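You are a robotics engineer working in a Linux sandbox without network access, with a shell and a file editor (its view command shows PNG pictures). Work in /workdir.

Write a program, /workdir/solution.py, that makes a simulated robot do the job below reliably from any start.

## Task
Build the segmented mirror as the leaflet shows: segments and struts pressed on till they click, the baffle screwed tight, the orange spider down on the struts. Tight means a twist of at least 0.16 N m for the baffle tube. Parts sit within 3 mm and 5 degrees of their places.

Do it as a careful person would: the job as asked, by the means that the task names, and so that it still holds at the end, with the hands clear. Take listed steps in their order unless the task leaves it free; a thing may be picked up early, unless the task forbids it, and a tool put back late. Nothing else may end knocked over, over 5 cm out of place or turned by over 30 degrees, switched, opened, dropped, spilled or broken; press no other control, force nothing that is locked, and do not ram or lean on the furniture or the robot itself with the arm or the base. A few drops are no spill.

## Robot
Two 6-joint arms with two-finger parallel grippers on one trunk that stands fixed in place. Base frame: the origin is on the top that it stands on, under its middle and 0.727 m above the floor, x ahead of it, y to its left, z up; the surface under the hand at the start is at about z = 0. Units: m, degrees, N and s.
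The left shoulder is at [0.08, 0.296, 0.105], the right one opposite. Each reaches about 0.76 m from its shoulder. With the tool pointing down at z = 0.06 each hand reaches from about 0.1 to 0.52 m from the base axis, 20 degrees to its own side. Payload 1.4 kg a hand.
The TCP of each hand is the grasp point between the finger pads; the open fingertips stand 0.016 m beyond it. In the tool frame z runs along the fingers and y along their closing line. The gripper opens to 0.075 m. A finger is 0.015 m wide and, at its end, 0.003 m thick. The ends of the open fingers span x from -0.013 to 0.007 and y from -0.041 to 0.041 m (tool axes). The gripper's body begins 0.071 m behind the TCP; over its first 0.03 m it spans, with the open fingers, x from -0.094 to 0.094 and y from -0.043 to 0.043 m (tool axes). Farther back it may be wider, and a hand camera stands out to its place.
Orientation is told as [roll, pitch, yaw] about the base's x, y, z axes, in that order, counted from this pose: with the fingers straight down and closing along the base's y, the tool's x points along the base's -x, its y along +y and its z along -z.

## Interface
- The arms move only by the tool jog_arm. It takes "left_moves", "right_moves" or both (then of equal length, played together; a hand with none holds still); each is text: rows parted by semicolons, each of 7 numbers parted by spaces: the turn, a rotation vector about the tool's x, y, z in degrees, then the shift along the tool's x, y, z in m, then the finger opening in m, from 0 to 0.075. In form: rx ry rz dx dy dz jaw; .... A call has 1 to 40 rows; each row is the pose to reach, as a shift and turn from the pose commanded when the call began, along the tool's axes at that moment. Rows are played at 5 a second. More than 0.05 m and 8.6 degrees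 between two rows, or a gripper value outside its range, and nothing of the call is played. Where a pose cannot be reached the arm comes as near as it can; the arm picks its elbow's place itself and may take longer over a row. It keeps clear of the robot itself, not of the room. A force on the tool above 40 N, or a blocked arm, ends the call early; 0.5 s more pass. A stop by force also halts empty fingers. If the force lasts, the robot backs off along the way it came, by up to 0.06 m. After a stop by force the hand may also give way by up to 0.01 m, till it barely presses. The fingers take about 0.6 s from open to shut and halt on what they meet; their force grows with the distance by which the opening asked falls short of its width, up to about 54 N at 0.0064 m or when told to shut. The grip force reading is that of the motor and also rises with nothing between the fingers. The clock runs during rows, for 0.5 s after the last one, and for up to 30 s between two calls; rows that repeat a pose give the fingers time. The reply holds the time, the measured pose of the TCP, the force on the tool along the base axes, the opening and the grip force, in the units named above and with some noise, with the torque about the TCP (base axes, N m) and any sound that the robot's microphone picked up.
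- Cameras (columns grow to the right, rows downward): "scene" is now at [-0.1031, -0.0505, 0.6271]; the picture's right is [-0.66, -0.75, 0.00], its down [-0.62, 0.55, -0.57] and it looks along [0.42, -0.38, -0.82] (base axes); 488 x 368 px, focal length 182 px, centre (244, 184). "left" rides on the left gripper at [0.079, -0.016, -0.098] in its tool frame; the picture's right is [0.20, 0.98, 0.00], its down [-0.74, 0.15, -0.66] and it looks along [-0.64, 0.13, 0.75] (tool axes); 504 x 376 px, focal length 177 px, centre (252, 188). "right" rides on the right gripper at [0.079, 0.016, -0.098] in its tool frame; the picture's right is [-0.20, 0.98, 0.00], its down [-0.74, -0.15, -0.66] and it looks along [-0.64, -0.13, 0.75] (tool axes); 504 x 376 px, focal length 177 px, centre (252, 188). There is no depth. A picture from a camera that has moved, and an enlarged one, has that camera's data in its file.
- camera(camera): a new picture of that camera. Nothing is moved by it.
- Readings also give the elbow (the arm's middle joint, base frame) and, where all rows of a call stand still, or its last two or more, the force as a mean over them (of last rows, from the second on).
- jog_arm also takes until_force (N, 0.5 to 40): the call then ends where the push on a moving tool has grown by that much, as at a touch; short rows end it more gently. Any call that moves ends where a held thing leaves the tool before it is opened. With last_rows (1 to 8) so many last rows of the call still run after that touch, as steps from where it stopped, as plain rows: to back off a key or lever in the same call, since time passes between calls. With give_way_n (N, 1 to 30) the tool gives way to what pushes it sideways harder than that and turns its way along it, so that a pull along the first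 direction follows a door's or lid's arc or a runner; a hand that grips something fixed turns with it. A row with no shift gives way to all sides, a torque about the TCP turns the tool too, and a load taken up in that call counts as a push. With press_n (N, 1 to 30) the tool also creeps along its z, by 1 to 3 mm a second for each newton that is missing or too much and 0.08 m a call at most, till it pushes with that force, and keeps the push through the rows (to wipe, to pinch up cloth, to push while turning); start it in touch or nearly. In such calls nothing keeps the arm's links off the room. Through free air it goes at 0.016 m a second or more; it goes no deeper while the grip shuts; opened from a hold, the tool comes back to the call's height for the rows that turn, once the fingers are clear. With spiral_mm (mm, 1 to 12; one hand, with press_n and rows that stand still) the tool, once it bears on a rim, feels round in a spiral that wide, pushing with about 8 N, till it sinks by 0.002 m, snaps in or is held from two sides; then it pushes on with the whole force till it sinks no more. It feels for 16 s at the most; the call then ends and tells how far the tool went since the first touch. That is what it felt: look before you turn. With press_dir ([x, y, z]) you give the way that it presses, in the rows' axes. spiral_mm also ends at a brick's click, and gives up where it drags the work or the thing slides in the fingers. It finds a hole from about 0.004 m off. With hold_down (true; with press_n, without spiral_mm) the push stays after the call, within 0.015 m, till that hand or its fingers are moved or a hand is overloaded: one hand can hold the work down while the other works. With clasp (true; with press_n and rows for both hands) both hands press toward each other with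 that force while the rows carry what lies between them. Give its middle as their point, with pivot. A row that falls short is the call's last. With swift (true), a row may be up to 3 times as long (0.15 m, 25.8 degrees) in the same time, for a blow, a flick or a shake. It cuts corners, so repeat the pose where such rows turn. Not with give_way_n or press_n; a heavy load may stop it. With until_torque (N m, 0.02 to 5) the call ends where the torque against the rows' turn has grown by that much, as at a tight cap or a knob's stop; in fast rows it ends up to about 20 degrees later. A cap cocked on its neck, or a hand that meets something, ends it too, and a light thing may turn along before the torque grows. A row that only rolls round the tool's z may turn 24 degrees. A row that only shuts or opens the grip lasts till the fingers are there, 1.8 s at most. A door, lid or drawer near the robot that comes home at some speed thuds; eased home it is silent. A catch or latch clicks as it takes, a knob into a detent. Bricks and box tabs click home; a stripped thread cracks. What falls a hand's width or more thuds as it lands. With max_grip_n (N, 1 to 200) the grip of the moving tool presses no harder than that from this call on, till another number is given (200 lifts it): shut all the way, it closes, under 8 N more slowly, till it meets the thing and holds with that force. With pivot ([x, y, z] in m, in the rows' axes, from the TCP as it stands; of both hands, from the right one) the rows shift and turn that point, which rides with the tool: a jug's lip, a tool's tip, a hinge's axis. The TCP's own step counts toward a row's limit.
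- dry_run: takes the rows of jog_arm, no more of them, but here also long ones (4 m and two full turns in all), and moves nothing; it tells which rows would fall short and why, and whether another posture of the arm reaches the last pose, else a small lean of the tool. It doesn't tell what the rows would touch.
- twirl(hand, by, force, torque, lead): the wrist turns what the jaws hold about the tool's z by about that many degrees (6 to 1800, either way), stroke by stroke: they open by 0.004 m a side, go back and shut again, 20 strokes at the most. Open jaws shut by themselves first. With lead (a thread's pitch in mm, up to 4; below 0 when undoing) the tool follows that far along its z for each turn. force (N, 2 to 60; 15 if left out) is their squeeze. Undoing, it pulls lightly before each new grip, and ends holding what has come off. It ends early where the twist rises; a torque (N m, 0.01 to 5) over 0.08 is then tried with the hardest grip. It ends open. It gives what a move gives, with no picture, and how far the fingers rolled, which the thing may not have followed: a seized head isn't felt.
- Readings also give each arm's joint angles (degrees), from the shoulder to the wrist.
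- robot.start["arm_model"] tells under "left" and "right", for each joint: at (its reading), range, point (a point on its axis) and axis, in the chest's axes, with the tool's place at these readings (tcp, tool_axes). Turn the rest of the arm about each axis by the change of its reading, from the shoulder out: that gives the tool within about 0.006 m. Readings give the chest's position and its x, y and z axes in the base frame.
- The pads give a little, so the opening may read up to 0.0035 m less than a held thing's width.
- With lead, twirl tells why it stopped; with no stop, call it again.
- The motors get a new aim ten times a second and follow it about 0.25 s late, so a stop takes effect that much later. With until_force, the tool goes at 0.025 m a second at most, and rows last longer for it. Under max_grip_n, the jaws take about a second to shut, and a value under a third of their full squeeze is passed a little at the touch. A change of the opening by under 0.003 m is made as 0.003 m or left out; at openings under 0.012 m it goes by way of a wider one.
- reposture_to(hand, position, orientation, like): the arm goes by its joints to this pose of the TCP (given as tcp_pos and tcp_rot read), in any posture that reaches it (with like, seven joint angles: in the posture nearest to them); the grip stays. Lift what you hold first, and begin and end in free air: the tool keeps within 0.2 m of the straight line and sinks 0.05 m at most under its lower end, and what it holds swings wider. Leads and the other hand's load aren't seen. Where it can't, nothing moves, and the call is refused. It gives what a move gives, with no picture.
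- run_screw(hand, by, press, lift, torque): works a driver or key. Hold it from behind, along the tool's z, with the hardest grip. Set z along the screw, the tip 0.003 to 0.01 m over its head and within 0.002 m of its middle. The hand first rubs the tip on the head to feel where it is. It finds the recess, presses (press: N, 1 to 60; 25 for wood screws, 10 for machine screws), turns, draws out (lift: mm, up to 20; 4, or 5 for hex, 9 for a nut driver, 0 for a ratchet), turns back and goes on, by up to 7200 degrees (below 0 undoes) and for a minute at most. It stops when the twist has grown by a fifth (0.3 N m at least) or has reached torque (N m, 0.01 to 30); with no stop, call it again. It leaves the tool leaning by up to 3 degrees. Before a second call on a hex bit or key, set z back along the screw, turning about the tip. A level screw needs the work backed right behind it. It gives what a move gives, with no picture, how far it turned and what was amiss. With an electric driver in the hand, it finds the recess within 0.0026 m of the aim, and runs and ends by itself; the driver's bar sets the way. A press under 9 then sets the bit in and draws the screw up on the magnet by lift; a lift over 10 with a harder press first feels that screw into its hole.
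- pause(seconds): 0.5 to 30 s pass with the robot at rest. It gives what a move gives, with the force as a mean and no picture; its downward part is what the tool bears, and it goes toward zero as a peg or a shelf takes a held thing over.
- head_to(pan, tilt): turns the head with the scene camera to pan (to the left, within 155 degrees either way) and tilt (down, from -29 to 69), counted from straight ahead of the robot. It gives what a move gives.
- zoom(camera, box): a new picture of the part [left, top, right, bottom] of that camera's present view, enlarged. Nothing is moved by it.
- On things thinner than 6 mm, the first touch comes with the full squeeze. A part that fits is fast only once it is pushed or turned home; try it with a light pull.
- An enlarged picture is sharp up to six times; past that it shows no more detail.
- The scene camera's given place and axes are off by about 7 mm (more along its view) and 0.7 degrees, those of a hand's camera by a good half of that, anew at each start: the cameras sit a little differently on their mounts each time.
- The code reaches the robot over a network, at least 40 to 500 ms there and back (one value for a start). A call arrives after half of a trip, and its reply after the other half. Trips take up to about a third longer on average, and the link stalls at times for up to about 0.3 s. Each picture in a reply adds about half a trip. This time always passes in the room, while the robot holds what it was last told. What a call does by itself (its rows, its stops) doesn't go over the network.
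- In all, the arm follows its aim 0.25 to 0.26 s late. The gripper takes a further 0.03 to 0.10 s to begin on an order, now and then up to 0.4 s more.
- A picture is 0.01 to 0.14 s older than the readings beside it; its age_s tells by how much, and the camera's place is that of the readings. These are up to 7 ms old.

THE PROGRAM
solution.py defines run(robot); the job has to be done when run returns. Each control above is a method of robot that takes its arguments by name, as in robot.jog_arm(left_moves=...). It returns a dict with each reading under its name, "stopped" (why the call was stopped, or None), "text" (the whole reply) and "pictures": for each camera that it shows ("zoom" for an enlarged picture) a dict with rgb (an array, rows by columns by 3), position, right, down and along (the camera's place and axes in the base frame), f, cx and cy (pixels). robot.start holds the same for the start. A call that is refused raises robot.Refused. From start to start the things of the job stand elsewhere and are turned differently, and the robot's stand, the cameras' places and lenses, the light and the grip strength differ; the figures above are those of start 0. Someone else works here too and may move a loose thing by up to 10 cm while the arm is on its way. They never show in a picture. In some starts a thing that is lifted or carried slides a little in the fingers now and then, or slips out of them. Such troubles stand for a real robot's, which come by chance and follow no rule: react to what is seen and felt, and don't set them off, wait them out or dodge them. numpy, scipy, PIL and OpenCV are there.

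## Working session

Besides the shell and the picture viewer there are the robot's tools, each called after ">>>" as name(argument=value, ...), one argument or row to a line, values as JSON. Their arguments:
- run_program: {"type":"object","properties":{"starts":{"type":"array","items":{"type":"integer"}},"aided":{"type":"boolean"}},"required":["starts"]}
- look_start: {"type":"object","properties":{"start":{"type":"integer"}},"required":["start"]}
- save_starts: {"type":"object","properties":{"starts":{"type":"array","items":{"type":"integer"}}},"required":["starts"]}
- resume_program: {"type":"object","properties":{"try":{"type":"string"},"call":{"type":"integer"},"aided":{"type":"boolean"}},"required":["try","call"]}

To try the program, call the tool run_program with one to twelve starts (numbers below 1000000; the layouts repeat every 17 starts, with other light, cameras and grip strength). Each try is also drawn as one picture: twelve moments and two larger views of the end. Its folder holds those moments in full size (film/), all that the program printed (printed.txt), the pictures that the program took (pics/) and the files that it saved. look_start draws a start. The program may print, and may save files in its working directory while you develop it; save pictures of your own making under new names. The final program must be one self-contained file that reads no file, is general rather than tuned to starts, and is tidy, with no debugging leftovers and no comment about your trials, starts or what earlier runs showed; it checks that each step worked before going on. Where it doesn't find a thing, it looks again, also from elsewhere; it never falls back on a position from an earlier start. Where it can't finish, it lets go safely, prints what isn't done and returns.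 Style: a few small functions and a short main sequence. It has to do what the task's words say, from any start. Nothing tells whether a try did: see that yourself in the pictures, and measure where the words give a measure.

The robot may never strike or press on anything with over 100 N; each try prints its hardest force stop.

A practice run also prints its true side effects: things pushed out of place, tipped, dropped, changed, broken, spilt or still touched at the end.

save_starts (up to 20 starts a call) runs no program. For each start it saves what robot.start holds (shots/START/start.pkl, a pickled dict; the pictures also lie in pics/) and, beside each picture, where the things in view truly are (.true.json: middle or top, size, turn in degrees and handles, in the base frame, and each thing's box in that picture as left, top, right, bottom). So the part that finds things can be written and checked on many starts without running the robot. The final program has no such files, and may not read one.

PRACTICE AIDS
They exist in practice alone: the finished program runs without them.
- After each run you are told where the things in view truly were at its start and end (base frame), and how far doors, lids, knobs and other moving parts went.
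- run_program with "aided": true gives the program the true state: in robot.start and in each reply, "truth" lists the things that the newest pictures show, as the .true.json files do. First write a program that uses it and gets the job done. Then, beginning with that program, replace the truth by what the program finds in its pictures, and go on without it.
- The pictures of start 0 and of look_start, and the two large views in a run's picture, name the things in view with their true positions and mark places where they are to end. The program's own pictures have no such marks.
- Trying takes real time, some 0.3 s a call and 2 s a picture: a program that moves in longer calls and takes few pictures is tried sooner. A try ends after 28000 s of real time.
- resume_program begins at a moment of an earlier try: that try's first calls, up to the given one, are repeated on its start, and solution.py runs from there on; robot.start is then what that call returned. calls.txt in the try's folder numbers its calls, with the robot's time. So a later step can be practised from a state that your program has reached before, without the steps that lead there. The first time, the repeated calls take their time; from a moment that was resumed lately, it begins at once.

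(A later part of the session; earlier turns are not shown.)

View /workdir/runs/039_start29/film.png

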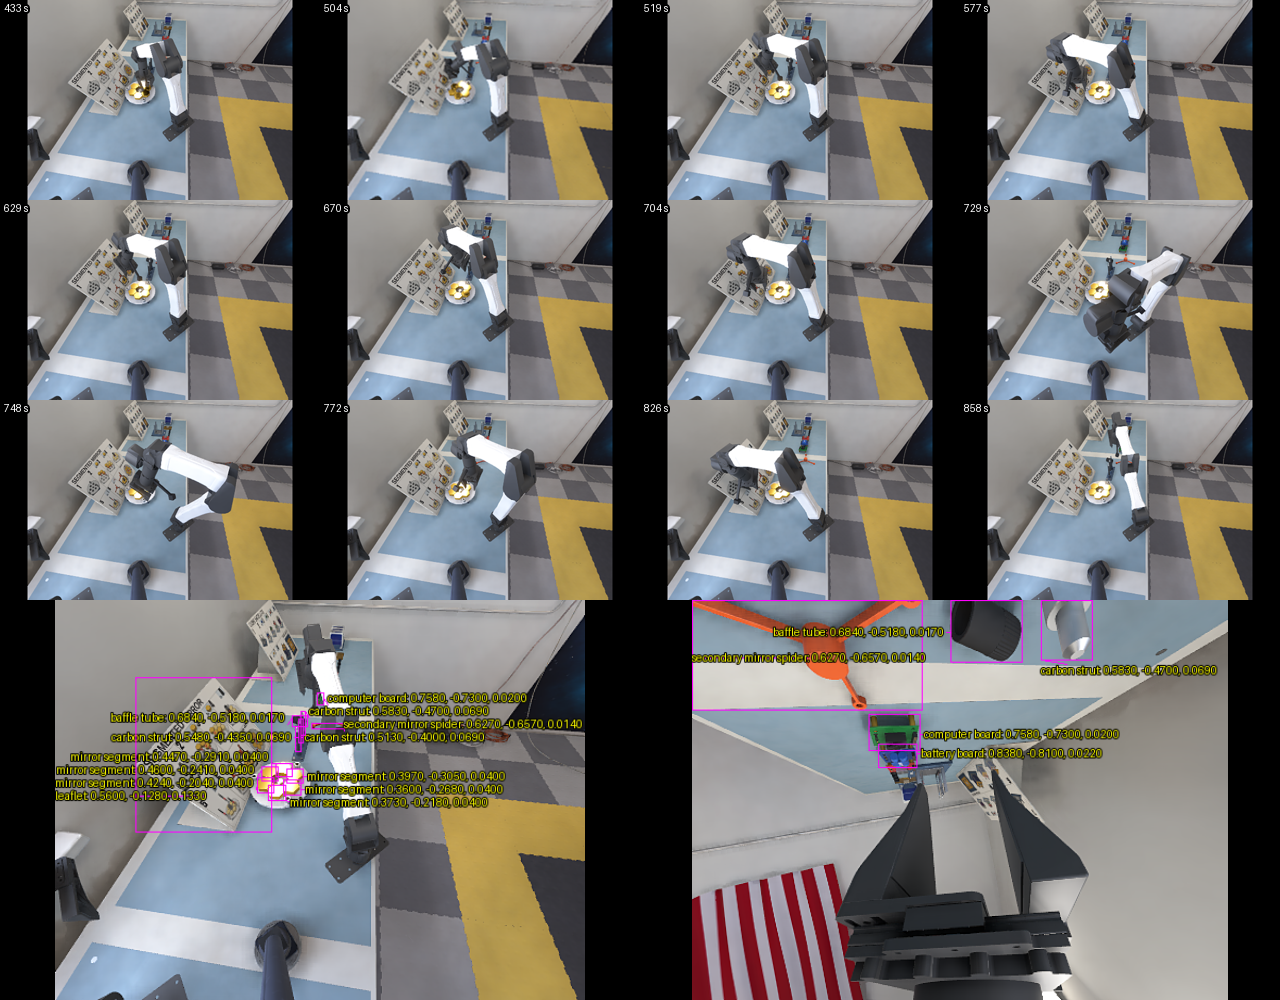

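```bash
cd /workdir; ls; wc -l dev/*.py; cat dev/mk.sh; cat dev/build.py
```

```text
dev
dev_bak1
dev_bak2
dev_bak3
pics
runs
shots
solution.py
start0
tmp
   138 dev/a_geom.py
   126 dev/b_parts.py
    73 dev/ba.py
     5 dev/build.py
   204 dev/c_vision.py
    26 dev/cal0.py
   253 dev/d_arm.py
    17 dev/dbg.py
    64 dev/e_plan.py
    10 dev/emu.py
    46 dev/exp_base.py
   301 dev/f_find.py
    69 dev/fingerba.py
   447 dev/g_job.py
    40 dev/geo.py
    19 dev/h_run.py
    33 dev/kin.py
     8 dev/tr.py
    30 dev/vis0.py
    78 dev/z_log.py
  1987 total
cd /workdir && python3 dev/build.py dev/a_geom.py dev/b_parts.py dev/c_vision.py dev/d_arm.py dev/e_plan.py dev/f_find.py dev/g_job.py dev/z_log.py ${1:-tmp/e.py} && python3 -c "import solution"
import sys, re, os
out=[]; drop=('#dev',) if os.environ.get('FINAL') is None else ('#dev','#dbg')
for f in sys.argv[1:]:
    out.append(''.join(l for l in open(f) if not l.rstrip().endswith(drop)).strip('\n'))
open('/workdir/solution.py','w').write('\n\n\n'.join(out)+'\n')
```

```bash
cd /workdir; cat dev/a_geom.py dev/b_parts.py dev/c_vision.py
```

```text
"""Builds the segmented mirror with the arm that stands nearest to its backplate.

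Every part is found in pictures by fitting its outline, is measured again in the fingers,
and is then set on its place as the hand camera sees it. Lengths are in metres.
"""
import copy
import itertools
import re
from dataclasses import dataclass

import cv2
import numpy as np
from scipy import ndimage
from scipy.optimize import least_squares
from scipy.spatial import ConvexHull
from scipy.spatial.transform import Rotation

DEG = np.pi / 180
UP = np.array([0.0, 0.0, 1.0])
inv = np.linalg.inv
norm = np.linalg.norm


# ---------------------------------------------------------------- poses

def pose(shift=(0, 0, 0), turn=(0, 0, 0)):
    """A 4x4 pose from a shift and a rotation vector."""
    T = np.eye(4)
    T[:3, :3] = cv2.Rodrigues(np.array(turn, float))[0]
    T[:3, 3] = shift
    return T


def upright(place, yaw=0.0):
    return pose(place, (0, 0, yaw))


def turned(T, *degrees):
    """A pose turned about its own z by each of these angles."""
    return [T @ upright((0, 0, 0), angle * DEG) for angle in degrees]


def grid(span, step, axes=((1, 0, 0), (0, 1, 0))):
    """Shifts that fill a square."""
    marks = np.arange(-span, span + 1e-9, step)
    return np.array(list(itertools.product(marks, marks))) @ axes


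def raised(T, height):
    return pose((0, 0, height)) @ T


def backed(tool, distance):
    return tool @ pose(-UP * distance)


def turn_of(T):
    return Rotation.from_matrix(T[..., :3, :3]).as_rotvec()


def yaw_of(T):
    return np.arctan2(T[1, 0], T[0, 0])


def tilt_of(T):
    return np.arccos(np.clip(T[2, 2], -1, 1))


def bearing(v):
    return np.arctan2(v[1], v[0])


def polar(radius, angle, z=0.0):
    return np.array([radius * np.cos(angle), radius * np.sin(angle), z])


def wrapped(angle, period=2 * np.pi):
    return (angle + period / 2) % period - period / 2


def apply(T, points):
    return np.asarray(points) @ T[:3, :3].T + T[:3, 3]


def apart(A, B):
    """The level distance between two poses."""
    return norm(A[:2, 3] - B[:2, 3])


# ---------------------------------------------------------------- shapes

class Solid:
    """A convex piece of a thing. Its colour tells how its outline shows; None only hides."""

    def __init__(self, corners, colour=None):
        self.corners, self.colour = np.array(corners, float), colour
        self.planes = np.unique(ConvexHull(self.corners).equations.round(7), axis=0)
        self.middle = self.corners.mean(0)
        self.radius = norm(self.corners - self.middle, axis=1).max()

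    def gap(self, points):
        """How far points lie outside, at the least."""
        return (points @ self.planes[:, :3].T + self.planes[:, 3]).max(-1)

    def depth(self, origin, rays):
        """How far along each ray the solid begins; infinite where it is missed."""
        slope = rays @ self.planes[:, :3].T
        reach = -(self.planes[:, :3] @ origin + self.planes[:, 3]) / (slope + 1e-12)
        enter = np.where(slope < 0, reach, 0).max(1)
        return np.where(enter < np.where(slope >= 0, reach, np.inf).min(1), enter, np.inf)


def lathe(profile, colour=None, at=(0, 0, 0), sides=24, phase=0.0):
    """A solid round a vertical axis, from (radius, height) pairs."""
    angles = phase + np.arange(sides) * 2 * np.pi / sides
    return Solid([polar(r, a, z) + at for r, z in profile for a in angles], colour)


def rod(radius, bottom, top, colour=None, **more):
    return lathe([(radius, bottom), (radius, top)], colour, **more)


def block(xs, ys, zs, colour=None, yaw=0.0):
    return Solid(apply(upright((0, 0, 0), yaw), list(itertools.product(xs, ys, zs))), colour)


def box_round(T, solids, margin):
    """The corners of a box round a thing."""
    corners = np.vstack([solid.corners for solid in solids])
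    return apply(T, list(itertools.product(*zip(corners.min(0) - margin, corners.max(0) + margin))))


def placed(T, solids):
    return [Solid(apply(T, solid.corners), solid.colour) for solid in solids]


def row_of_balls(a, b, radius, count):
    return [(*p, radius) for p in np.linspace(a, b, count)]
from a_geom import *  #dev


# ---------------------------------------------------------------- the kit

# The backplate's x axis points to the socket that is nearest to the leaflet.
PLATE_TOP = 0.029
PEGS = [upright(polar(0.052, a * DEG, 0.003), a * DEG) for a in range(-90, 270, 60)]
SOCKETS = [upright(polar(0.090, a * DEG, 0.001)) for a in (0, 120, 240)]
PLATE = [rod(0.1049, -0.0089, -0.0011, "white", sides=48), rod(0.011, 0, 0.012)]
for spot in (peg[:3, 3] * (1, 1, 0) for peg in PEGS):
    PLATE += [rod(0.01495, -0.0003, 0.003, "dark", at=spot), rod(0.008, 0, 0.011, at=spot, sides=6)]
for spot in (socket[:3, 3] * (1, 1, 0) for socket in SOCKETS):
    PLATE += [rod(0.010, 0, 0.0178, at=spot), rod(0.0062, 0.0179, 0.018, "dark", at=spot)]

HEXAGON = [lathe([(0.0283, 0), (0.02872, 0.0004), (0.02872, 0.0157), (0.0284, 0.016)], "gold", sides=6, phase=30 * DEG)]
TUBE = [lathe([(0.017, 0), (0.0174, 0.032), (0.0174, 0.055), (0.0164, 0.056)], "dark")]
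STICK = [rod(0.0058, 0, 0.018), rod(0.0058, 0.018, 0.108, "dark"), rod(0.0058, 0.108, 0.1145, "white"),
         rod(0.0033, 0.1145, 0.128, sides=12)]
STAR = [lathe([(0.016, 0), (0.016, 0.025), (0.0142, 0.027)], "orange")]
for arm_angle in (0, 120 * DEG, 240 * DEG):
    STAR += [block((0.012, 0.083), (-0.0019, 0.0019), (0, 0.0085), "orange", arm_angle),
             rod(0.0091, 0, 0.0082, "orange", at=polar(0.09, arm_angle))]

CUPS = [pose((x, 0, 0.005)) for x in (-0.05, 0, 0.05)]
RACK = [block((-0.084, 0.084), (-0.0235, 0.0235), (0, 0.005), "blue")]
RACK += [rod(0.0119, 0, 0.024, "blue", at=cup[:3, 3]) for cup in CUPS]


def printed(across, up, colour):
    """A patch of the leaflet's face, from its edges along and up the face."""
    face = pose((0, -0.0965, 0), (63 * DEG, 0, 0))
    layers = (0, 0.001) if colour == "card" else (0.001, 0.002)
    return Solid(apply(face, list(itertools.product(across, up, layers))), colour)


TENT = [Solid([(x, y, z) for x in (-0.21, 0.21) for y, z in ((-0.0965, 0), (0.0965, 0), (0.039, 0.266))])]
PAGE = [printed((-0.21, 0.21), (0, 0.297), "card"), printed((-0.197, 0.088), (0.272, 0.291), "dark")]
PAGE += [printed((x - 0.026, x + 0.026), (y - 0.016, y + 0.016), "gold") for x, y in (
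    (-0.038, 0.208), (0.050, 0.200), (0.149, 0.189), (-0.151, 0.042), (-0.048, 0.042), (0.052, 0.056))]
PAGE += [printed((0.125, 0.177), (0.032, 0.084), "gold")]


@dataclass(eq=False)
class Kind:
    """A kind of thing, with what it takes to find it."""
    name: str
    solids: list
    turns: int          # how many of its turns about its upright axis look alike
    colour: str         # from afar it is a patch of this colour,
    height: float       # at this height
    size: float         # and of about this radius
    yaw_step: float     # in degrees, when it is searched for
    rivals: list        # turns or shifts of it that look nearly alike


@dataclass(eq=False)
class Grip:
    """A way to hold a part, in the part's axes, with angles in degrees."""
    tip: np.ndarray     # where the fingertips go
    width: float
    headings: tuple     # of the hand, to be repeated in each turn of the part that looks alike
    tilts: tuple        # of the hand, the best first
    depth: float = 0.0  # how far the fingertips reach past their point


@dataclass(eq=False)
class Part(Kind):
    """A kind of part, with what it takes to grip it and to put it on."""
    balls: list
    length: float
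    leans: tuple        # in degrees, how it may lie after a fall
    grips: list         # the first one puts it on; the others only bring it to a better spot
    standoff: float     # how far back from a grip the hand is well clear of it
    lead: float         # how far above its place it first meets what it goes on
    mark: tuple = ()    # tells its ends apart: points on fine detail, plain points, and their least contrast


def circles(radii, heights):
    return [polar(r, a * DEG, z) for r in radii for z in heights for a in range(0, 360, 7)]


def end_for_end(length):
    return pose(UP * length, (np.pi, 0, 0))


ROUND = 24
STEEPEST = 66   # with a hand that leans more, a part can only be laid on its side
BACKPLATE = Kind("backplate", PLATE, 3, "white", PLATE_TOP, 0.08, 5, [upright((0, 0, 0), 60 * DEG)])
FULL_RACK = Kind("strut rack", RACK + [solid for cup in CUPS for solid in placed(cup, STICK)],
                 2, "dark", 0.03, 0.04, 6, [pose((x, 0, 0)) for x in (-0.05, 0.05)])
SEGMENT = Part("mirror segment", HEXAGON, 6, "gold", 0.012, 0.025, 15, [],
               balls=[(*polar(0.02, a * DEG, 0.008), 0.01) for a in range(30, 390, 60)],
               length=0.016, leans=(0, 20, 40, 90), standoff=0.065, lead=0.008,
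               grips=[Grip(UP * 0.0055, 0.05, (30,), (10, 0, 20, 28, -10)),
                      Grip(UP * 0.0055, 0.05, (30,), (-20, -30, 37, -40, 45)),
                      Grip(polar(0.011, 30 * DEG, 0.0055), 0.05, (30, 210), (-40, -45, 45, 52)),
                      Grip(UP * 0.0105, 0.05, (30,), (-130, 140, 170, 180, -165))],
               mark=(circles((0.006, 0.0075, 0.009), [0.001]), circles((0.014, 0.017, 0.02), [0.001]), 5))
BAFFLE = Part("baffle tube", TUBE, ROUND, "dark", 0.03, 0.02, 360, [],
              balls=row_of_balls((0, 0, 0.015), (0, 0, 0.04), 0.02, 3),
              length=0.056, leans=(0, 90), standoff=0.045, lead=0.012,
              grips=[Grip(UP * 0.036, 0.035, (0,), (0, 10)),
                     Grip(UP * 0.036, 0.035, (0,), (20, -20, 35, -35, 45)),
                     Grip(UP * 0.036, 0.035, (0,), (55, 60, 90, -90), 0.006),
                     Grip(UP * 0.02, 0.035, (0,), (135, -135), 0.004)],
              mark=(circles([0.0162], (0.038, 0.043, 0.048)), circles([0.0162], (0.008, 0.013, 0.018)), 1.5))
STRUT = Part("strut", STICK, ROUND, "dark", 0.006, 0.01, 360, [end_for_end(0.128)],
             balls=row_of_balls((0, 0, 0.006), (0, 0, 0.122), 0.007, 12),
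             length=0.128, leans=(0, 60, 75, 90, 105, 120), standoff=0.085, lead=0.018,
             grips=[Grip(UP * 0.07, 0.012, (0,), (20, 30, 10, 35, 40, 0)),
                    Grip(UP * 0.07, 0.012, (0,), (-20, 55, 65, 90, -90), 0.002)])
SPIDER = Part("spider", STAR, 3, "orange", 0.02, 0.02, 4, [],
              balls=[ball for socket in SOCKETS
                     for ball in row_of_balls(UP * 0.008, socket[:3, 3] + UP * 0.004, 0.01, 7)],
              length=0.027, leans=(0, 20), standoff=0.05, lead=0.014,
              grips=[Grip(UP * 0.013, 0.032, range(0, 120, 15), (20, 10, 30, 40, 0)),
                     Grip(UP * 0.013, 0.032, range(0, 120, 15), (-20,)),
                     Grip(polar(0.09, 0, -0.0005), 0.018, range(130, 231, 10), (30, 38, 45))])


# The work place: the wall in the backplate's axes, the robot's mast in its own.
WALL = [block((0.42, 0.6), (-1, 1), (-0.1, 1))]
MAST = [rod(0.055, 0, 0.04), Solid([polar(0.048, a) + at for a in range(7) for at in ((0, 0, 0), (-0.12, 0, 0.5))])]
ARM_FOOT = [rod(0.05, 0, 0.09), block((-0.04, 0.04), (-0.105, 0.105), (0, 0.006))]
SHOULDER = [lathe([(0.055, 0), (0.07, 0.08), (0.07, 0.135), (0.04, 0.165)], sides=12)]
from a_geom import *  #dev


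# ---------------------------------------------------------------- fitting shapes to pictures

class View:
    """A picture with its camera's pose, and the bodies (pose, solids) that may hide things."""

    def __init__(self, picture, camera, bodies=()):
        self.rgb = np.asarray(picture["rgb"], np.float32)
        self.f, self.centre = picture["f"], np.array([picture["cx"], picture["cy"]]) - 0.5
        self.camera, self.bodies = camera, list(bodies)
        red, green, blue = self.channels = cv2.split(cv2.GaussianBlur(self.rgb, (0, 0), 0.7))
        self.cues = {"dark": -np.maximum(np.maximum(red, green), blue) / 128,
                     "white": red / 128, "blue": -red / 128,
                     "gold": 0.5 * np.tanh(4 * (red - blue) / (red + blue + 60)),
                     "glare": np.maximum(np.minimum(red, green) - 225, 0) / 50,
                     "orange": 3 * (red - np.maximum(green, blue)) / (red + green + 60)}
        self.cues["card"] = self.cues["gold"]

    def unhidden(self):
        bare = copy.copy(self)
        bare.bodies = []
        return bare

    def pixels(self, points):
        local = (np.asarray(points) - self.camera[:3, 3]) @ self.camera[:3, :3]
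        return self.f * local[..., :2] / np.maximum(local[..., 2:], 1e-3) + self.centre

    def rays(self, pixels):
        flat = (pixels - self.centre) / self.f
        return np.c_[flat, np.ones(len(flat))] @ self.camera[:3, :3].T

    def inside(self, pixels, margin=0):
        size = np.array(self.rgb.shape[1::-1]) - 1
        return ((pixels >= margin) & (pixels <= size - margin)).all(-1)

    def first_hit(self, pixels, bodies):
        """For each pixel the nearest solid of these bodies (or None), and its depth."""
        rays = self.rays(pixels)
        hit, depth = np.full(len(rays), None), np.full(len(rays), np.inf)
        for T, solids in bodies:
            origin, local = apply(inv(T), self.camera[:3, 3]), rays @ T[:3, :3]
            for solid in solids:
                d = solid.depth(origin, local)
                hit[d < depth], depth = solid, np.minimum(depth, d)
        return hit, depth


def told_camera(picture):
    T = np.eye(4)
    axes = np.array([picture["right"], picture["down"], picture["along"]]).T
    T[:3, :3], T[:3, 3] = Rotation.from_matrix(axes).as_matrix(), picture["position"]
    return T


def photograph(robot, camera, whole, points=None):
    """A new picture, enlarged as far as these points stay in it. whole is the camera's full view."""
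    size = np.array(whole.rgb.shape[1::-1])
    pixels = np.clip([(0, 0), size] if points is None else whole.pixels(points), 0, size)
    half = size / 2 * max((np.ptp(pixels, axis=0) / size).max(), 1 / 6)
    if half[0] > 0.42 * size[0]:
        return robot.camera(camera=camera)["pictures"][camera]
    middle = np.clip((pixels.min(0) + pixels.max(0)) / 2, half, size - half)
    box = [int(round(edge)) for edge in (*(middle - half), *(middle + half))]
    return robot.zoom(camera=camera, box=box)["pictures"]["zoom"]


def silhouette(view, T, solid, spacing):
    """Evenly spaced points of a solid's outline, with their outward directions in the picture."""
    world = apply(T, solid.corners)
    if ((world - view.camera[:3, 3]) @ view.camera[:3, 2]).min() < 0.005:
        return np.zeros((0, 3)), np.zeros((0, 2))
    flat = view.pixels(world)
    loop = cv2.convexHull(flat.astype(np.float32), returnPoints=False)[:, 0]
    loop = np.r_[loop, loop[0]]
    sides = np.diff(flat[loop], axis=0)
    run = np.r_[0, np.cumsum(norm(sides, axis=1) + 1e-9)]
    marks = np.linspace(0, run[-1], int(np.clip(run[-1] / spacing, 12, 200)), endpoint=False)
    side = np.searchsorted(run, marks, "right") - 1
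    share = ((marks - run[side]) / np.diff(run)[side])[:, None]
    points = solid.corners[loop[side]] * (1 - share) + solid.corners[loop[side + 1]] * share
    return points, sides[side][:, ::-1] * (1, -1) / np.diff(run)[side, None]


def outline(view, T, solids, spacing=3, margin=2.0):
    """The part of a thing's outline that should show: points, outward directions, colours."""
    pieces = [(s, *silhouette(view, T, s, spacing)) for s in solids if s.colour]
    owner = np.concatenate([np.full(len(p), s) for s, p, _ in pieces])
    points, out = np.vstack([p[1] for p in pieces]), np.vstack([p[2] for p in pieces])
    world = apply(T, points)
    keep = view.inside(view.pixels(world), 3)
    owner, points, out, world = owner[keep], points[keep], out[keep], world[keep]
    pixels, bodies = view.pixels(world), [(T, solids), *view.bodies]
    within, _ = view.first_hit(pixels - out * min(margin, 1.0), bodies)
    beyond, depth = view.first_hit(pixels + out * margin, bodies)
    own_depth = (world - view.camera[:3, 3]) @ view.camera[:3, 2]
    colour = np.array([s.colour for s in owner], object)
    behind = np.array([s.colour if s else "" for s in beyond], object)
    keep = (within == owner) & (depth > own_depth - 0.006) & (behind != colour)
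    return points[keep], out[keep], colour[keep]


def sample(image, pixels):
    return ndimage.map_coordinates(image, [pixels[..., 1], pixels[..., 0]], order=1, mode="nearest")


def drops(view, colours, inner, outer):
    """How much more of its colour each outline point has at its inner pixels than at its outer ones."""
    drop = np.zeros(inner.shape[:-1])
    for colour in set(colours):
        own = colours == colour
        across = lambda cue: sample(view.cues[cue], inner[own]) - sample(view.cues[cue], outer[own])
        drop[own] = across(colour) + (np.maximum(across("glare"), 0) if colour == "gold" else 0)
    return drop


def edges(view, pixels, out, colours, reach):
    """How far out from each pixel its colour ends, and whether such an edge is there."""
    steps = np.arange(-reach - 2.5, reach + 2.6, 0.5)
    across = pixels[:, None] + steps[:, None] * out[:, None]
    drop, steps = drops(view, colours, across[:, :-4], across[:, 4:]), steps[2:-2]
    rows = np.arange(len(drop))[:, None]
    best = (drop * (1 - 0.4 * (steps / (reach + 0.5)) ** 2))[:, 3:-3].argmax(1)[:, None] + 3
    found = (drop[rows, best] > np.maximum(drop[rows, best + (-1, 1)] - 0.01, 0.06)).all(1)
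    rgb = np.stack([sample(channel, across) for channel in view.channels], -1)
    change = norm(rgb[:, :-4] - rgb[:, 4:], axis=2)
    best += change[rows, best + np.arange(-2, 3)].argmax(1)[:, None] - 2
    a, b, c = change[rows, best + (-1, 0, 1)].T
    return steps[best[:, 0]] + 0.5 * np.clip(0.5 * (c - a) / np.maximum(2 * b - a - c, 1e-6), -0.5, 0.5), found


@dataclass
class Fit:
    pose: np.ndarray
    share: float    # of the outline that should show, the part that lies on an edge
    count: float    # outline points that lie on an edge


def strength(found):
    return found.share * max(found.count, 0)


def fit(views, guess, solids, spread, reach=0.004):
    """Move a thing from a guess until its outline lies on the edges in the views.

    spread tells how far it may be off, in its own axes: three shifts, then three turns.
    """
    x, spread = np.zeros(6), np.array(spread, float)
    moved = lambda y: guess @ pose(y[:3] * spread[:3], y[3:] * spread[3:])
    for narrowing in (1, 0.7, 0.45, 0.25, 0.1, 0):
        slopes, gaps, scales, expected = [], [], [], 0
        for view in views:
            T = moved(x)
            span = max(2.0, narrowing * reach * view.f / norm(T[:3, 3] - view.camera[:3, 3]))
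            points, out, colours = outline(view, T, solids)
            pixels = view.pixels(apply(T, points))
            gap, found = edges(view, pixels, out, colours, span)
            nudged = [view.pixels(apply(moved(x + 0.01 * e), points)) for e in np.eye(6)]
            slopes.append(((np.array(nudged) - pixels) * out).sum(2).T[found] / 0.01)
            gaps.append(gap[found])
            scales.append(np.full(found.sum(), span / 2))
            expected += len(points)
        slope, gap, scale = np.vstack(slopes), np.concatenate(gaps), np.concatenate(scales)
        step = np.zeros(6)
        for _ in range(6):
            weight = 1.5 / (1 + ((gap - slope @ step) / scale) ** 2)
            step = np.linalg.solve(slope.T * weight @ slope + np.eye(6), slope.T * weight @ gap - x)
        x += step
    count = int((abs(gap - slope @ step) < 1.2).sum())
    return Fit(moved(x), count / max(expected, 1), count)


def votes(view, T, solids, shifts, band):
    """For each shift of a thing, how many points of its outline part its colour from another; and of how many."""
    band = max(1.5, band * view.f / norm(T[:3, 3] - view.camera[:3, 3]))
    points, out, colours = outline(view, T, solids, spacing=max(3, band))
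    pixels = view.pixels(apply(T, points)[:, None] + shifts)
    drop = drops(view, colours, pixels - band * out[:, None], pixels + band * out[:, None])
    return (np.tanh(drop / 0.3) * view.inside(pixels)).sum(0), len(points)


def slide(views, guesses, solids, shifts, band=0.003):
    """The guess, with one of the shifts, at which a thing's colours match best."""
    best = Fit(guesses[0], 0, 0)
    for T in guesses:
        count, expected = map(sum, zip(*(votes(view, T, solids, shifts, band) for view in views)))
        best = max(best, Fit(pose(shifts[count.argmax()]) @ T, count.max() / max(expected, 1), count.max()), key=strength)
    return best


def spots(view, colour, height, size, centre, radius):
    """Places round a centre where a patch of this colour and size stands out, the plainest first."""
    pitch = 0.004
    axis = np.arange(-radius, radius, pitch)
    grid = np.stack(np.broadcast_arrays(centre[0] + axis[:, None], centre[1] + axis, height), -1)
    pixels = view.pixels(grid)
    top = sample(view.cues[colour], pixels)
    contrast = ndimage.gaussian_filter(top, 0.5 * size / pitch) - ndimage.gaussian_filter(top, size / pitch)
    peaks = (contrast == ndimage.maximum_filter(contrast, int(2 * size / pitch))) & (contrast > 0.02)
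    peaks &= view.inside(pixels) & (np.hypot(axis[:, None], axis) < radius)
    places = grid[peaks][np.argsort(-contrast[peaks])]
    in_front = view.first_hit(view.pixels(places), view.bodies)[1]
    return places[in_front > (places - view.camera[:3, 3]) @ view.camera[:3, 2]] * (1, 1, 0)
```

```bash
cd /workdir; cat dev/d_arm.py dev/e_plan.py
```

```text
from c_vision import *  #dev
from b_parts import *  #dev


# ---------------------------------------------------------------- the arm

OPEN = 0.075
LINK_RADIUS = 0.045
JOINTS = [0, 1, 3, 4, 5, 6]
POINTING_DOWN = pose(turn=(0, np.pi, 0))


class Trouble(Exception):
    """A step did not work out."""


def finger_level(height, jaw, side):
    """The corners of a finger's cross-section at a height above its tip."""
    thick = np.interp(height, [0, 0.027, 0.076], [0.0029, 0.007, 0.0259])
    return [(x, side * (jaw / 2 + y), 0.014 - height)
            for x in (0.0055 + 0.031 * height, -0.0068 - 0.86 * height)
            for y in (0.043 * height - 0.0002, thick)]


def hand_solids(jaw, colour=None):
    pieces = [(0, 0.027, colour), (0.027, 0.055, colour), (0.055, 0.082, None)]
    fingers = [Solid(finger_level(a, jaw, side) + finger_level(b, jaw, side), c)
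               for side in (1, -1) for a, b, c in pieces]
    return fingers + [block((-0.094, 0.012), (-0.055, 0.055), (-0.17, -0.06))]


def hand_balls(jaw, camera):
    """Balls (x, y, z, radius) that fill the hand, in the tool's axes."""
    balls = row_of_balls((-0.044, 0, -0.11), (-0.044, 0, -0.17), 0.033, 3)
    balls += row_of_balls((-0.02, camera[1], -0.11), camera + (0, 0, -0.008), 0.009, 7)
    balls += [(*(camera + (0.005, 0, -0.006)), 0.019)]
    for y in (-0.036, -0.012, 0.012, 0.036):
        balls += row_of_balls((-0.078, y, -0.082), (-0.004, y, -0.082), 0.018, 5)
    for side, height in itertools.product((1, -1), (0.002, 0.01, 0.019, 0.03, 0.043, 0.057, 0.072)):
        corners = np.array(finger_level(height, jaw, side))
        radius = abs(corners[1, 1] - corners[0, 1]) / 2 + 0.0005
        front, back = corners[:2].mean(0) - (radius / 2, 0, 0), corners[2:].mean(0) + (radius, 0, 0)
        balls += row_of_balls(front, back, radius, 3 + int(height / 0.015))
    return np.array(balls)


class Chain:
    """The kinematics of one arm, for many postures at once."""

    def __init__(self, start, side):
        model, chest = start["arm_model"][side], np.array(start["chest position"])
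        self.rest, self.limits = np.radians(model["at"])[JOINTS], np.radians(model["range"])[JOINTS]
        self.points, axes = np.array(model["point"])[JOINTS] + chest, np.array(model["axis"])[JOINTS]
        self.axes = axes / norm(axes, axis=1)[:, None]
        self.home = pose(model["tcp"] + chest, Rotation.from_matrix(model["tool_axes"]).inv().as_rotvec())
        self.base = self.points[0] * (1, 1, 0)

    def frames(self, q):
        """The tool's poses, and the joints' points and axes."""
        q = np.atleast_2d(q)
        R, shift, points, axes = np.tile(np.eye(3), (len(q), 1, 1)), np.zeros((len(q), 3)), [], []
        for point, axis, angle in zip(self.points, self.axes, (q - self.rest).T[:, :, None, None]):
            points.append(R @ point + shift)
            axes.append(R @ axis)
            K = np.cross(np.eye(3), axis)
            R = R @ (np.eye(3) + np.sin(angle) * K + (1 - np.cos(angle)) * K @ K)
            shift = points[-1] - R @ point
        T = np.tile(np.eye(4), (len(q), 1, 1))
        T[:, :3, :3], T[:, :3, 3] = R, shift
        return T @ self.home, np.stack(points, 1), np.stack(axes, 1)

    def solve(self, goals, seed=None):
        """Postures for the poses, and whether each pose is reached."""
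        goals = np.reshape(goals, (-1, 4, 4))
        q = np.tile(np.radians([0, 15, 100, 45, 90, 0]) if seed is None else seed, (len(goals), 1))
        if seed is None:
            wrist = goals[:, :3] @ (-0.044, 0, -0.17, 1) - self.base
            way = np.arctan2(wrist[:, 1], wrist[:, 0]) - bearing(self.points[3] - self.base)
            q[:, 0] = self.rest[0] + way * self.axes[0, 2]
        for _ in range(30):
            T, points, axes = self.frames(q)
            miss = np.c_[goals[:, :3, 3] - T[:, :3, 3], 0.1 * turn_of(goals @ inv(T))]
            if abs(miss).max() < 1e-6:
                break
            slope = np.concatenate([np.cross(axes, T[:, None, :3, 3] - points), 0.1 * axes], 2)
            step = np.linalg.solve(slope @ slope.swapaxes(1, 2) + 1e-5 * np.eye(6), slope @ miss[..., None])
            q = q + step[..., 0] / np.maximum(1, abs(step).max(1) / 0.5)
        return q, norm(miss, axis=1) < 2e-4

    def burden(self, q):
        """The torque of the arm's own weight on each joint."""
        _, points, axes = self.frames(q)
        load = np.zeros(points.shape[:2])
        for joint, mass, centre in ((1, 1.4, points[:, 1:3].mean(1)), (2, 1.0, points[:, 2:4].mean(1)),
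                                    (3, 0.5, points[:, 4]), (5, 0.9, points[:, 5] - 0.03 * axes[:, 5] * self.axes[5, 2])):
            moment = np.cross(centre[:, None] - points[:, :joint + 1], -9.8 * mass * UP)
            load[:, :joint + 1] += (moment * axes[:, :joint + 1]).sum(2)
        return load


class Arm:
    """One arm, moved by where its tool truly is: its readings are put right by what it has seen."""

    def __init__(self, robot, side):
        self.robot, self.side, self.chain = robot, side, Chain(robot.start, side)
        self.error, self.sightings, self.heard = np.zeros(18), [], []
        self.q, self.jaw = self.chain.rest, OPEN
        self.note(robot.start)
        self.aim = self.read
        self.lens = robot.start["pictures"][side]
        self.told_mount = self.mount = inv(self.read) @ told_camera(self.lens)

    def note(self, reply):
        self.reply = reply
        turn = Rotation.from_euler("xyz", reply[self.side + "_tcp_rot"], degrees=True).as_rotvec()
        self.read = pose(reply[self.side + "_tcp_pos"], turn) @ POINTING_DOWN
        self.width = reply[self.side + "_gripper_width"]
        self.force, self.twist = np.array(reply[self.side + "_contact_force"]), reply[self.side + "_ft_torque"][2]
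        self.take_posture(self.read, np.radians(reply[self.side + "_joint angles"])[JOINTS])
        self.heard += re.findall(r"heard: (.*)", reply["text"])
        return reply

    def take_posture(self, read, seed):
        self.read_q = self.chain.solve(read, seed)[0][0]
        self.q = self.read_q + self.offsets(self.read_q)[0]
        self.tool = self.chain.frames(self.q)[0][0]

    def offsets(self, q, error=None):
        """How far the joints truly stand from their readings."""
        error = self.error if error is None else error
        return error[:6] + error[6:12] * self.chain.burden(q)

    def motor_angles(self, q):
        return q - self.offsets(q - self.offsets(q))

    def reaches(self, goals, seed=None):
        """Postures for the poses, and whether each lies well within the joints' ranges."""
        q, ok = self.chain.solve(goals, seed)
        room = abs(self.motor_angles(q) - self.chain.limits.mean(1)) - np.ptp(self.chain.limits, axis=1) / 2
        return q, ok & (room.max(1) < -2 * DEG) & (q[:, 2] > 28 * DEG) & (q[:, 2] < 157 * DEG)

    def calibrate(self, plate):
        """Fit the joints' errors and the backplate's pose to all sightings of the backplate."""
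        q, seen = (np.array(column) for column in zip(*self.sightings))
        doubt = np.r_[np.array([0.7, 1.5, 1.5, 3, 3, 3, 0.1, 0.15, 0.2, 0.5, 0.5, 0.1]) * DEG,
                      [0.001] * 3, [0.4 * DEG] * 3]

        def misfit(x):
            error = x[:18] * doubt
            cameras = self.chain.frames(q + self.offsets(q, error))[0] @ pose(error[12:15], error[15:]) @ self.mount
            miss = inv(moved(x)) @ cameras @ seen
            return np.r_[miss[:, :3, 3].ravel() / 0.0007, turn_of(miss).ravel() / (0.25 * DEG), x[:18]]

        moved = lambda x: upright(np.r_[plate[:2, 3] + 0.01 * x[18:20], PLATE_TOP], yaw_of(plate) + 0.01 * x[20])
        x = least_squares(misfit, np.r_[self.error / doubt, 0, 0, 0], loss="soft_l1", f_scale=3, max_nfev=12).x
        self.error = x[:18] * doubt
        self.take_posture(self.read, self.read_q)
        return moved(x)

    def tool_at(self, read_q):
        return self.chain.frames(read_q + self.offsets(read_q))[0][0]

    def camera(self, read_q=None):
        tool = self.tool if read_q is None else self.tool_at(read_q)
        return tool @ pose(self.error[12:15], self.error[15:]) @ self.mount

    def find_fingers(self):
        """Learn where the hand camera truly sits from the outline of the open fingers."""
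        fingers = hand_solids(self.width, "dark")
        view = self.look(apply(self.tool, [(x, y, 0) for x in (-0.025, 0.025) for y in (-0.06, 0.06)]))
        view.camera, view.bodies = self.mount, []
        rough = max((slide([view], [pose(UP * z)], fingers, grid(0.012, 0.0015), 0.001)
                     for z in np.arange(-0.012, 0.013, 0.003)), key=lambda match: match.share)
        seen = fit([view], rough.pose, fingers, [0.004] * 3 + [1e-5] * 3, 0.002)
        print("    fingers", fmt(seen.pose), rough.share, seen.share)  #dbg
        if seen.share > 0.4:
            self.mount = inv(seen.pose) @ self.mount

    def send(self, aims, **options):
        """Play commanded poses as rows; tell whether they were played to the end."""
        for first in range(0, len(aims), 40):
            part = aims[first:first + 40]
            rows = [np.r_[turn_of(T) / DEG, T[:3, 3], self.jaw] for T in inv(self.aim) @ part]
            text = ";".join(" ".join(f"{value:.5f}" for value in row) for row in rows)
            try:
                reply = self.note(self.robot.jog_arm(**{self.side + "_moves": text}, **options))
            except self.robot.Refused as refusal:
                raise Trouble("a move was refused") from refusal
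            short = bool(reply["stopped"]) or "out of reach" in reply["text"]
            self.aim = self.read if short or "press_n" in options else part[-1]
            if short:
                return False
        return True

    def follow(self, postures, pace=1.0, **options):
        """Go through the postures, gently at the ends and where the elbow is nearly straight."""
        line = np.vstack([np.linspace(a, b, 25) for a, b in zip([self.q, *postures], postures)])
        T = self.chain.frames(line)[0]
        hops = inv(T[:-1]) @ T[1:]
        effort = np.max([norm(hops[:, :3, 3], axis=1) / 0.03, norm(turn_of(hops), axis=1) / (6 * DEG),
                         abs(np.diff(14 / np.maximum(line[:, 2], 20 * DEG)))], axis=0)
        run = np.r_[0, np.cumsum(effort / pace + 1e-9)]
        count = int(run[-1]) + 3
        speeds = np.minimum(np.minimum(np.arange(count) + 1, np.arange(count, 0, -1)), 3)
        marks = np.cumsum(np.r_[speeds, 0]) / speeds.sum() * run[-1]
        q = np.array([np.interp(marks, run, joint) for joint in line.T]).T
        arrived = self.send(self.chain.frames(self.motor_angles(q))[0], **options)
        lag = inv(self.aim) @ self.read
        if norm(lag[:3, 3]) > 0.006 or norm(turn_of(lag)) > 2 * DEG:
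            self.aim = self.read
        return arrived

    def line(self, goal, count=6):
        """Postures along the straight way to a pose."""
        hop = inv(self.tool) @ goal
        shares = np.arange(1, count + 1) / count
        return self.chain.solve([self.tool @ pose(s * hop[:3, 3], s * turn_of(hop)) for s in shares], self.q)[0]

    def shift(self, goal, pace=0.5, **options):
        return self.follow(self.line(goal), pace, **options)

    def settle(self, goal, point=(0, 0, 0), within=0.0005):
        """Work off the joints' friction until a point that rides with the tool is where it should be."""
        for _ in range(8):
            miss = inv(self.tool) @ goal
            shift, turn = apply(miss, point) - point, turn_of(miss)
            if norm(shift) < within and norm(turn) < 0.5 * DEG:
                break
            turn = turn * (norm(turn) > 0.35 * DEG)
            step = pose(point + shift, turn) @ pose(np.negative(point))
            self.send([self.aim @ step] * 2)

    def grip(self, jaw, force=200):
        self.jaw = jaw
        return self.send([self.aim] * 3, max_grip_n=force)

    def solids(self):
        """The whole arm, roughly, in the base's axes."""
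        joints = self.chain.frames(self.q)[1][0, 1:]
        cube = 0.04 * np.array(list(itertools.product((-1, 1), repeat=3)))
        links = [Solid(np.vstack([a + cube, b + cube])) for a, b in zip(joints, joints[1:])]
        return links + placed(self.tool, hand_solids(self.jaw) + [block((0, 0.1), (-0.035, 0.035), (-0.125, -0.085))])

    def look(self, points=None, bodies=()):
        """A picture from the hand camera, enlarged round these points if any are given."""
        picture = photograph(self.robot, self.side, View(self.lens, self.camera()), points)
        self.take_posture(told_camera(picture) @ inv(self.told_mount), self.read_q)
        return View(picture, self.camera(), [(self.tool, hand_solids(self.width)), *bodies])


def grasp_pose(tip, heading, tilt=0.0):
    """The tool's pose with the middle of its fingertips at a point, leaning out along a heading."""
    return upright(tip, heading) @ pose(turn=(0, -tilt, 0)) @ POINTING_DOWN @ pose((0.0006, 0, -0.014))
from d_arm import *  #dev


# ---------------------------------------------------------------- keeping clear

def room_round(poses, balls, bodies, links=None):
    """For each pose, the least room between the bodies and balls (x, y, z, radius) that ride with it."""
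    centres, radii = balls[:, :3] @ poses[:, :3, :3].swapaxes(1, 2) + poses[:, None, :3, 3], balls[:, 3]
    if links is not None:
        centres, radii = np.concatenate([centres, links], 1), np.r_[radii, [LINK_RADIUS] * links.shape[1]]
    radii = np.broadcast_to(radii, centres.shape[:2])
    room = np.full(radii.shape, 0.05)
    for place, solids in bodies:
        local = apply(inv(place), centres)
        for solid in solids:
            near = ((local - solid.middle) ** 2).sum(2) < (solid.radius + radii + 0.05) ** 2
            room[near] = np.minimum(room[near], solid.gap(local[near]) - radii[near])
    return room.min(1)


def clearance(arm, postures, balls, bodies):
    """For each posture, the least room between the bodies and the arm with these balls at its tool."""
    tools, joints, _ = arm.chain.frames(postures)
    links = [np.linspace(joints[:, k], joints[:, k + 1], count, axis=1) for k, count in ((1, 6), (2, 6), (3, 2))]
    return room_round(tools, balls, bodies, np.concatenate(links, 1)[:, 3:])


def ways(arm, goal):
    """Ways to a posture, the shortest first: straight, or with the arm drawn in or up as it swings."""
    drawn = [grasp_pose(arm.chain.base + polar(r, 0, z), 0, tilt * DEG)
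             for r in (0.11, 0.16, 0.22, 0.28, 0.35, 0.42, 0.5) for z in (0.06, 0.09, 0.12, 0.15, 0.19, 0.24, 0.3)
             for tilt in (0, 20, 40, 60)]
    folds, ok = arm.reaches(drawn)
    options = [[goal]]
    for fold in folds[ok]:
        first, last = (np.r_[q[0], fold[1:5], q[5]] for q in (arm.q, goal))
        options += [[(first + last) / 2, goal], [first, goal], [last, goal], [first, last, goal]]
    length = lambda way: norm(np.diff([arm.q, *way], axis=0) * (1, 1, 1, 0.6, 0.6, 0.3), axis=1).sum()
    return sorted(options, key=length)


def route(arm, goal, balls, bodies, margin=0.025):
    """A way to a posture that keeps a margin from the bodies, or as much of it as its ends do."""
    ends = clearance(arm, [arm.q, goal], balls, bodies) - 0.002
    options = ways(arm, goal)
    for wanted in (margin, margin / 3):
        for way in options:
            for hop in (12 * DEG, 2 * DEG):
                line = np.vstack([np.linspace(a, b, 2 + int(abs(b - a).max() / hop))
                                  for a, b in zip([arm.q, *way], way)])
                gone = np.array([abs(line - end).max(1) for end in (arm.q, goal)])
                needed = np.minimum((ends[:, None] + 0.02 * gone).min(0), wanted)
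                if (clearance(arm, line, balls, bodies) < needed).any():
                    break
            else:
                return way
    raise Trouble("no clear way for the arm")


def draw_in(arm):
    """Lift the hand and draw it straight back toward its shoulder."""
    radius = norm(arm.tool[:2, 3] - arm.chain.base[:2])
    folds = arm.reaches([grasp_pose(arm.chain.base + (r, 0, 0.165), 0, 15 * DEG) for r in (radius - 0.015, 0.17)])[0]
    arm.follow([np.r_[arm.q[0], fold[1:5], arm.q[5] * share] for fold, share in zip(folds, (1, 0))])
```

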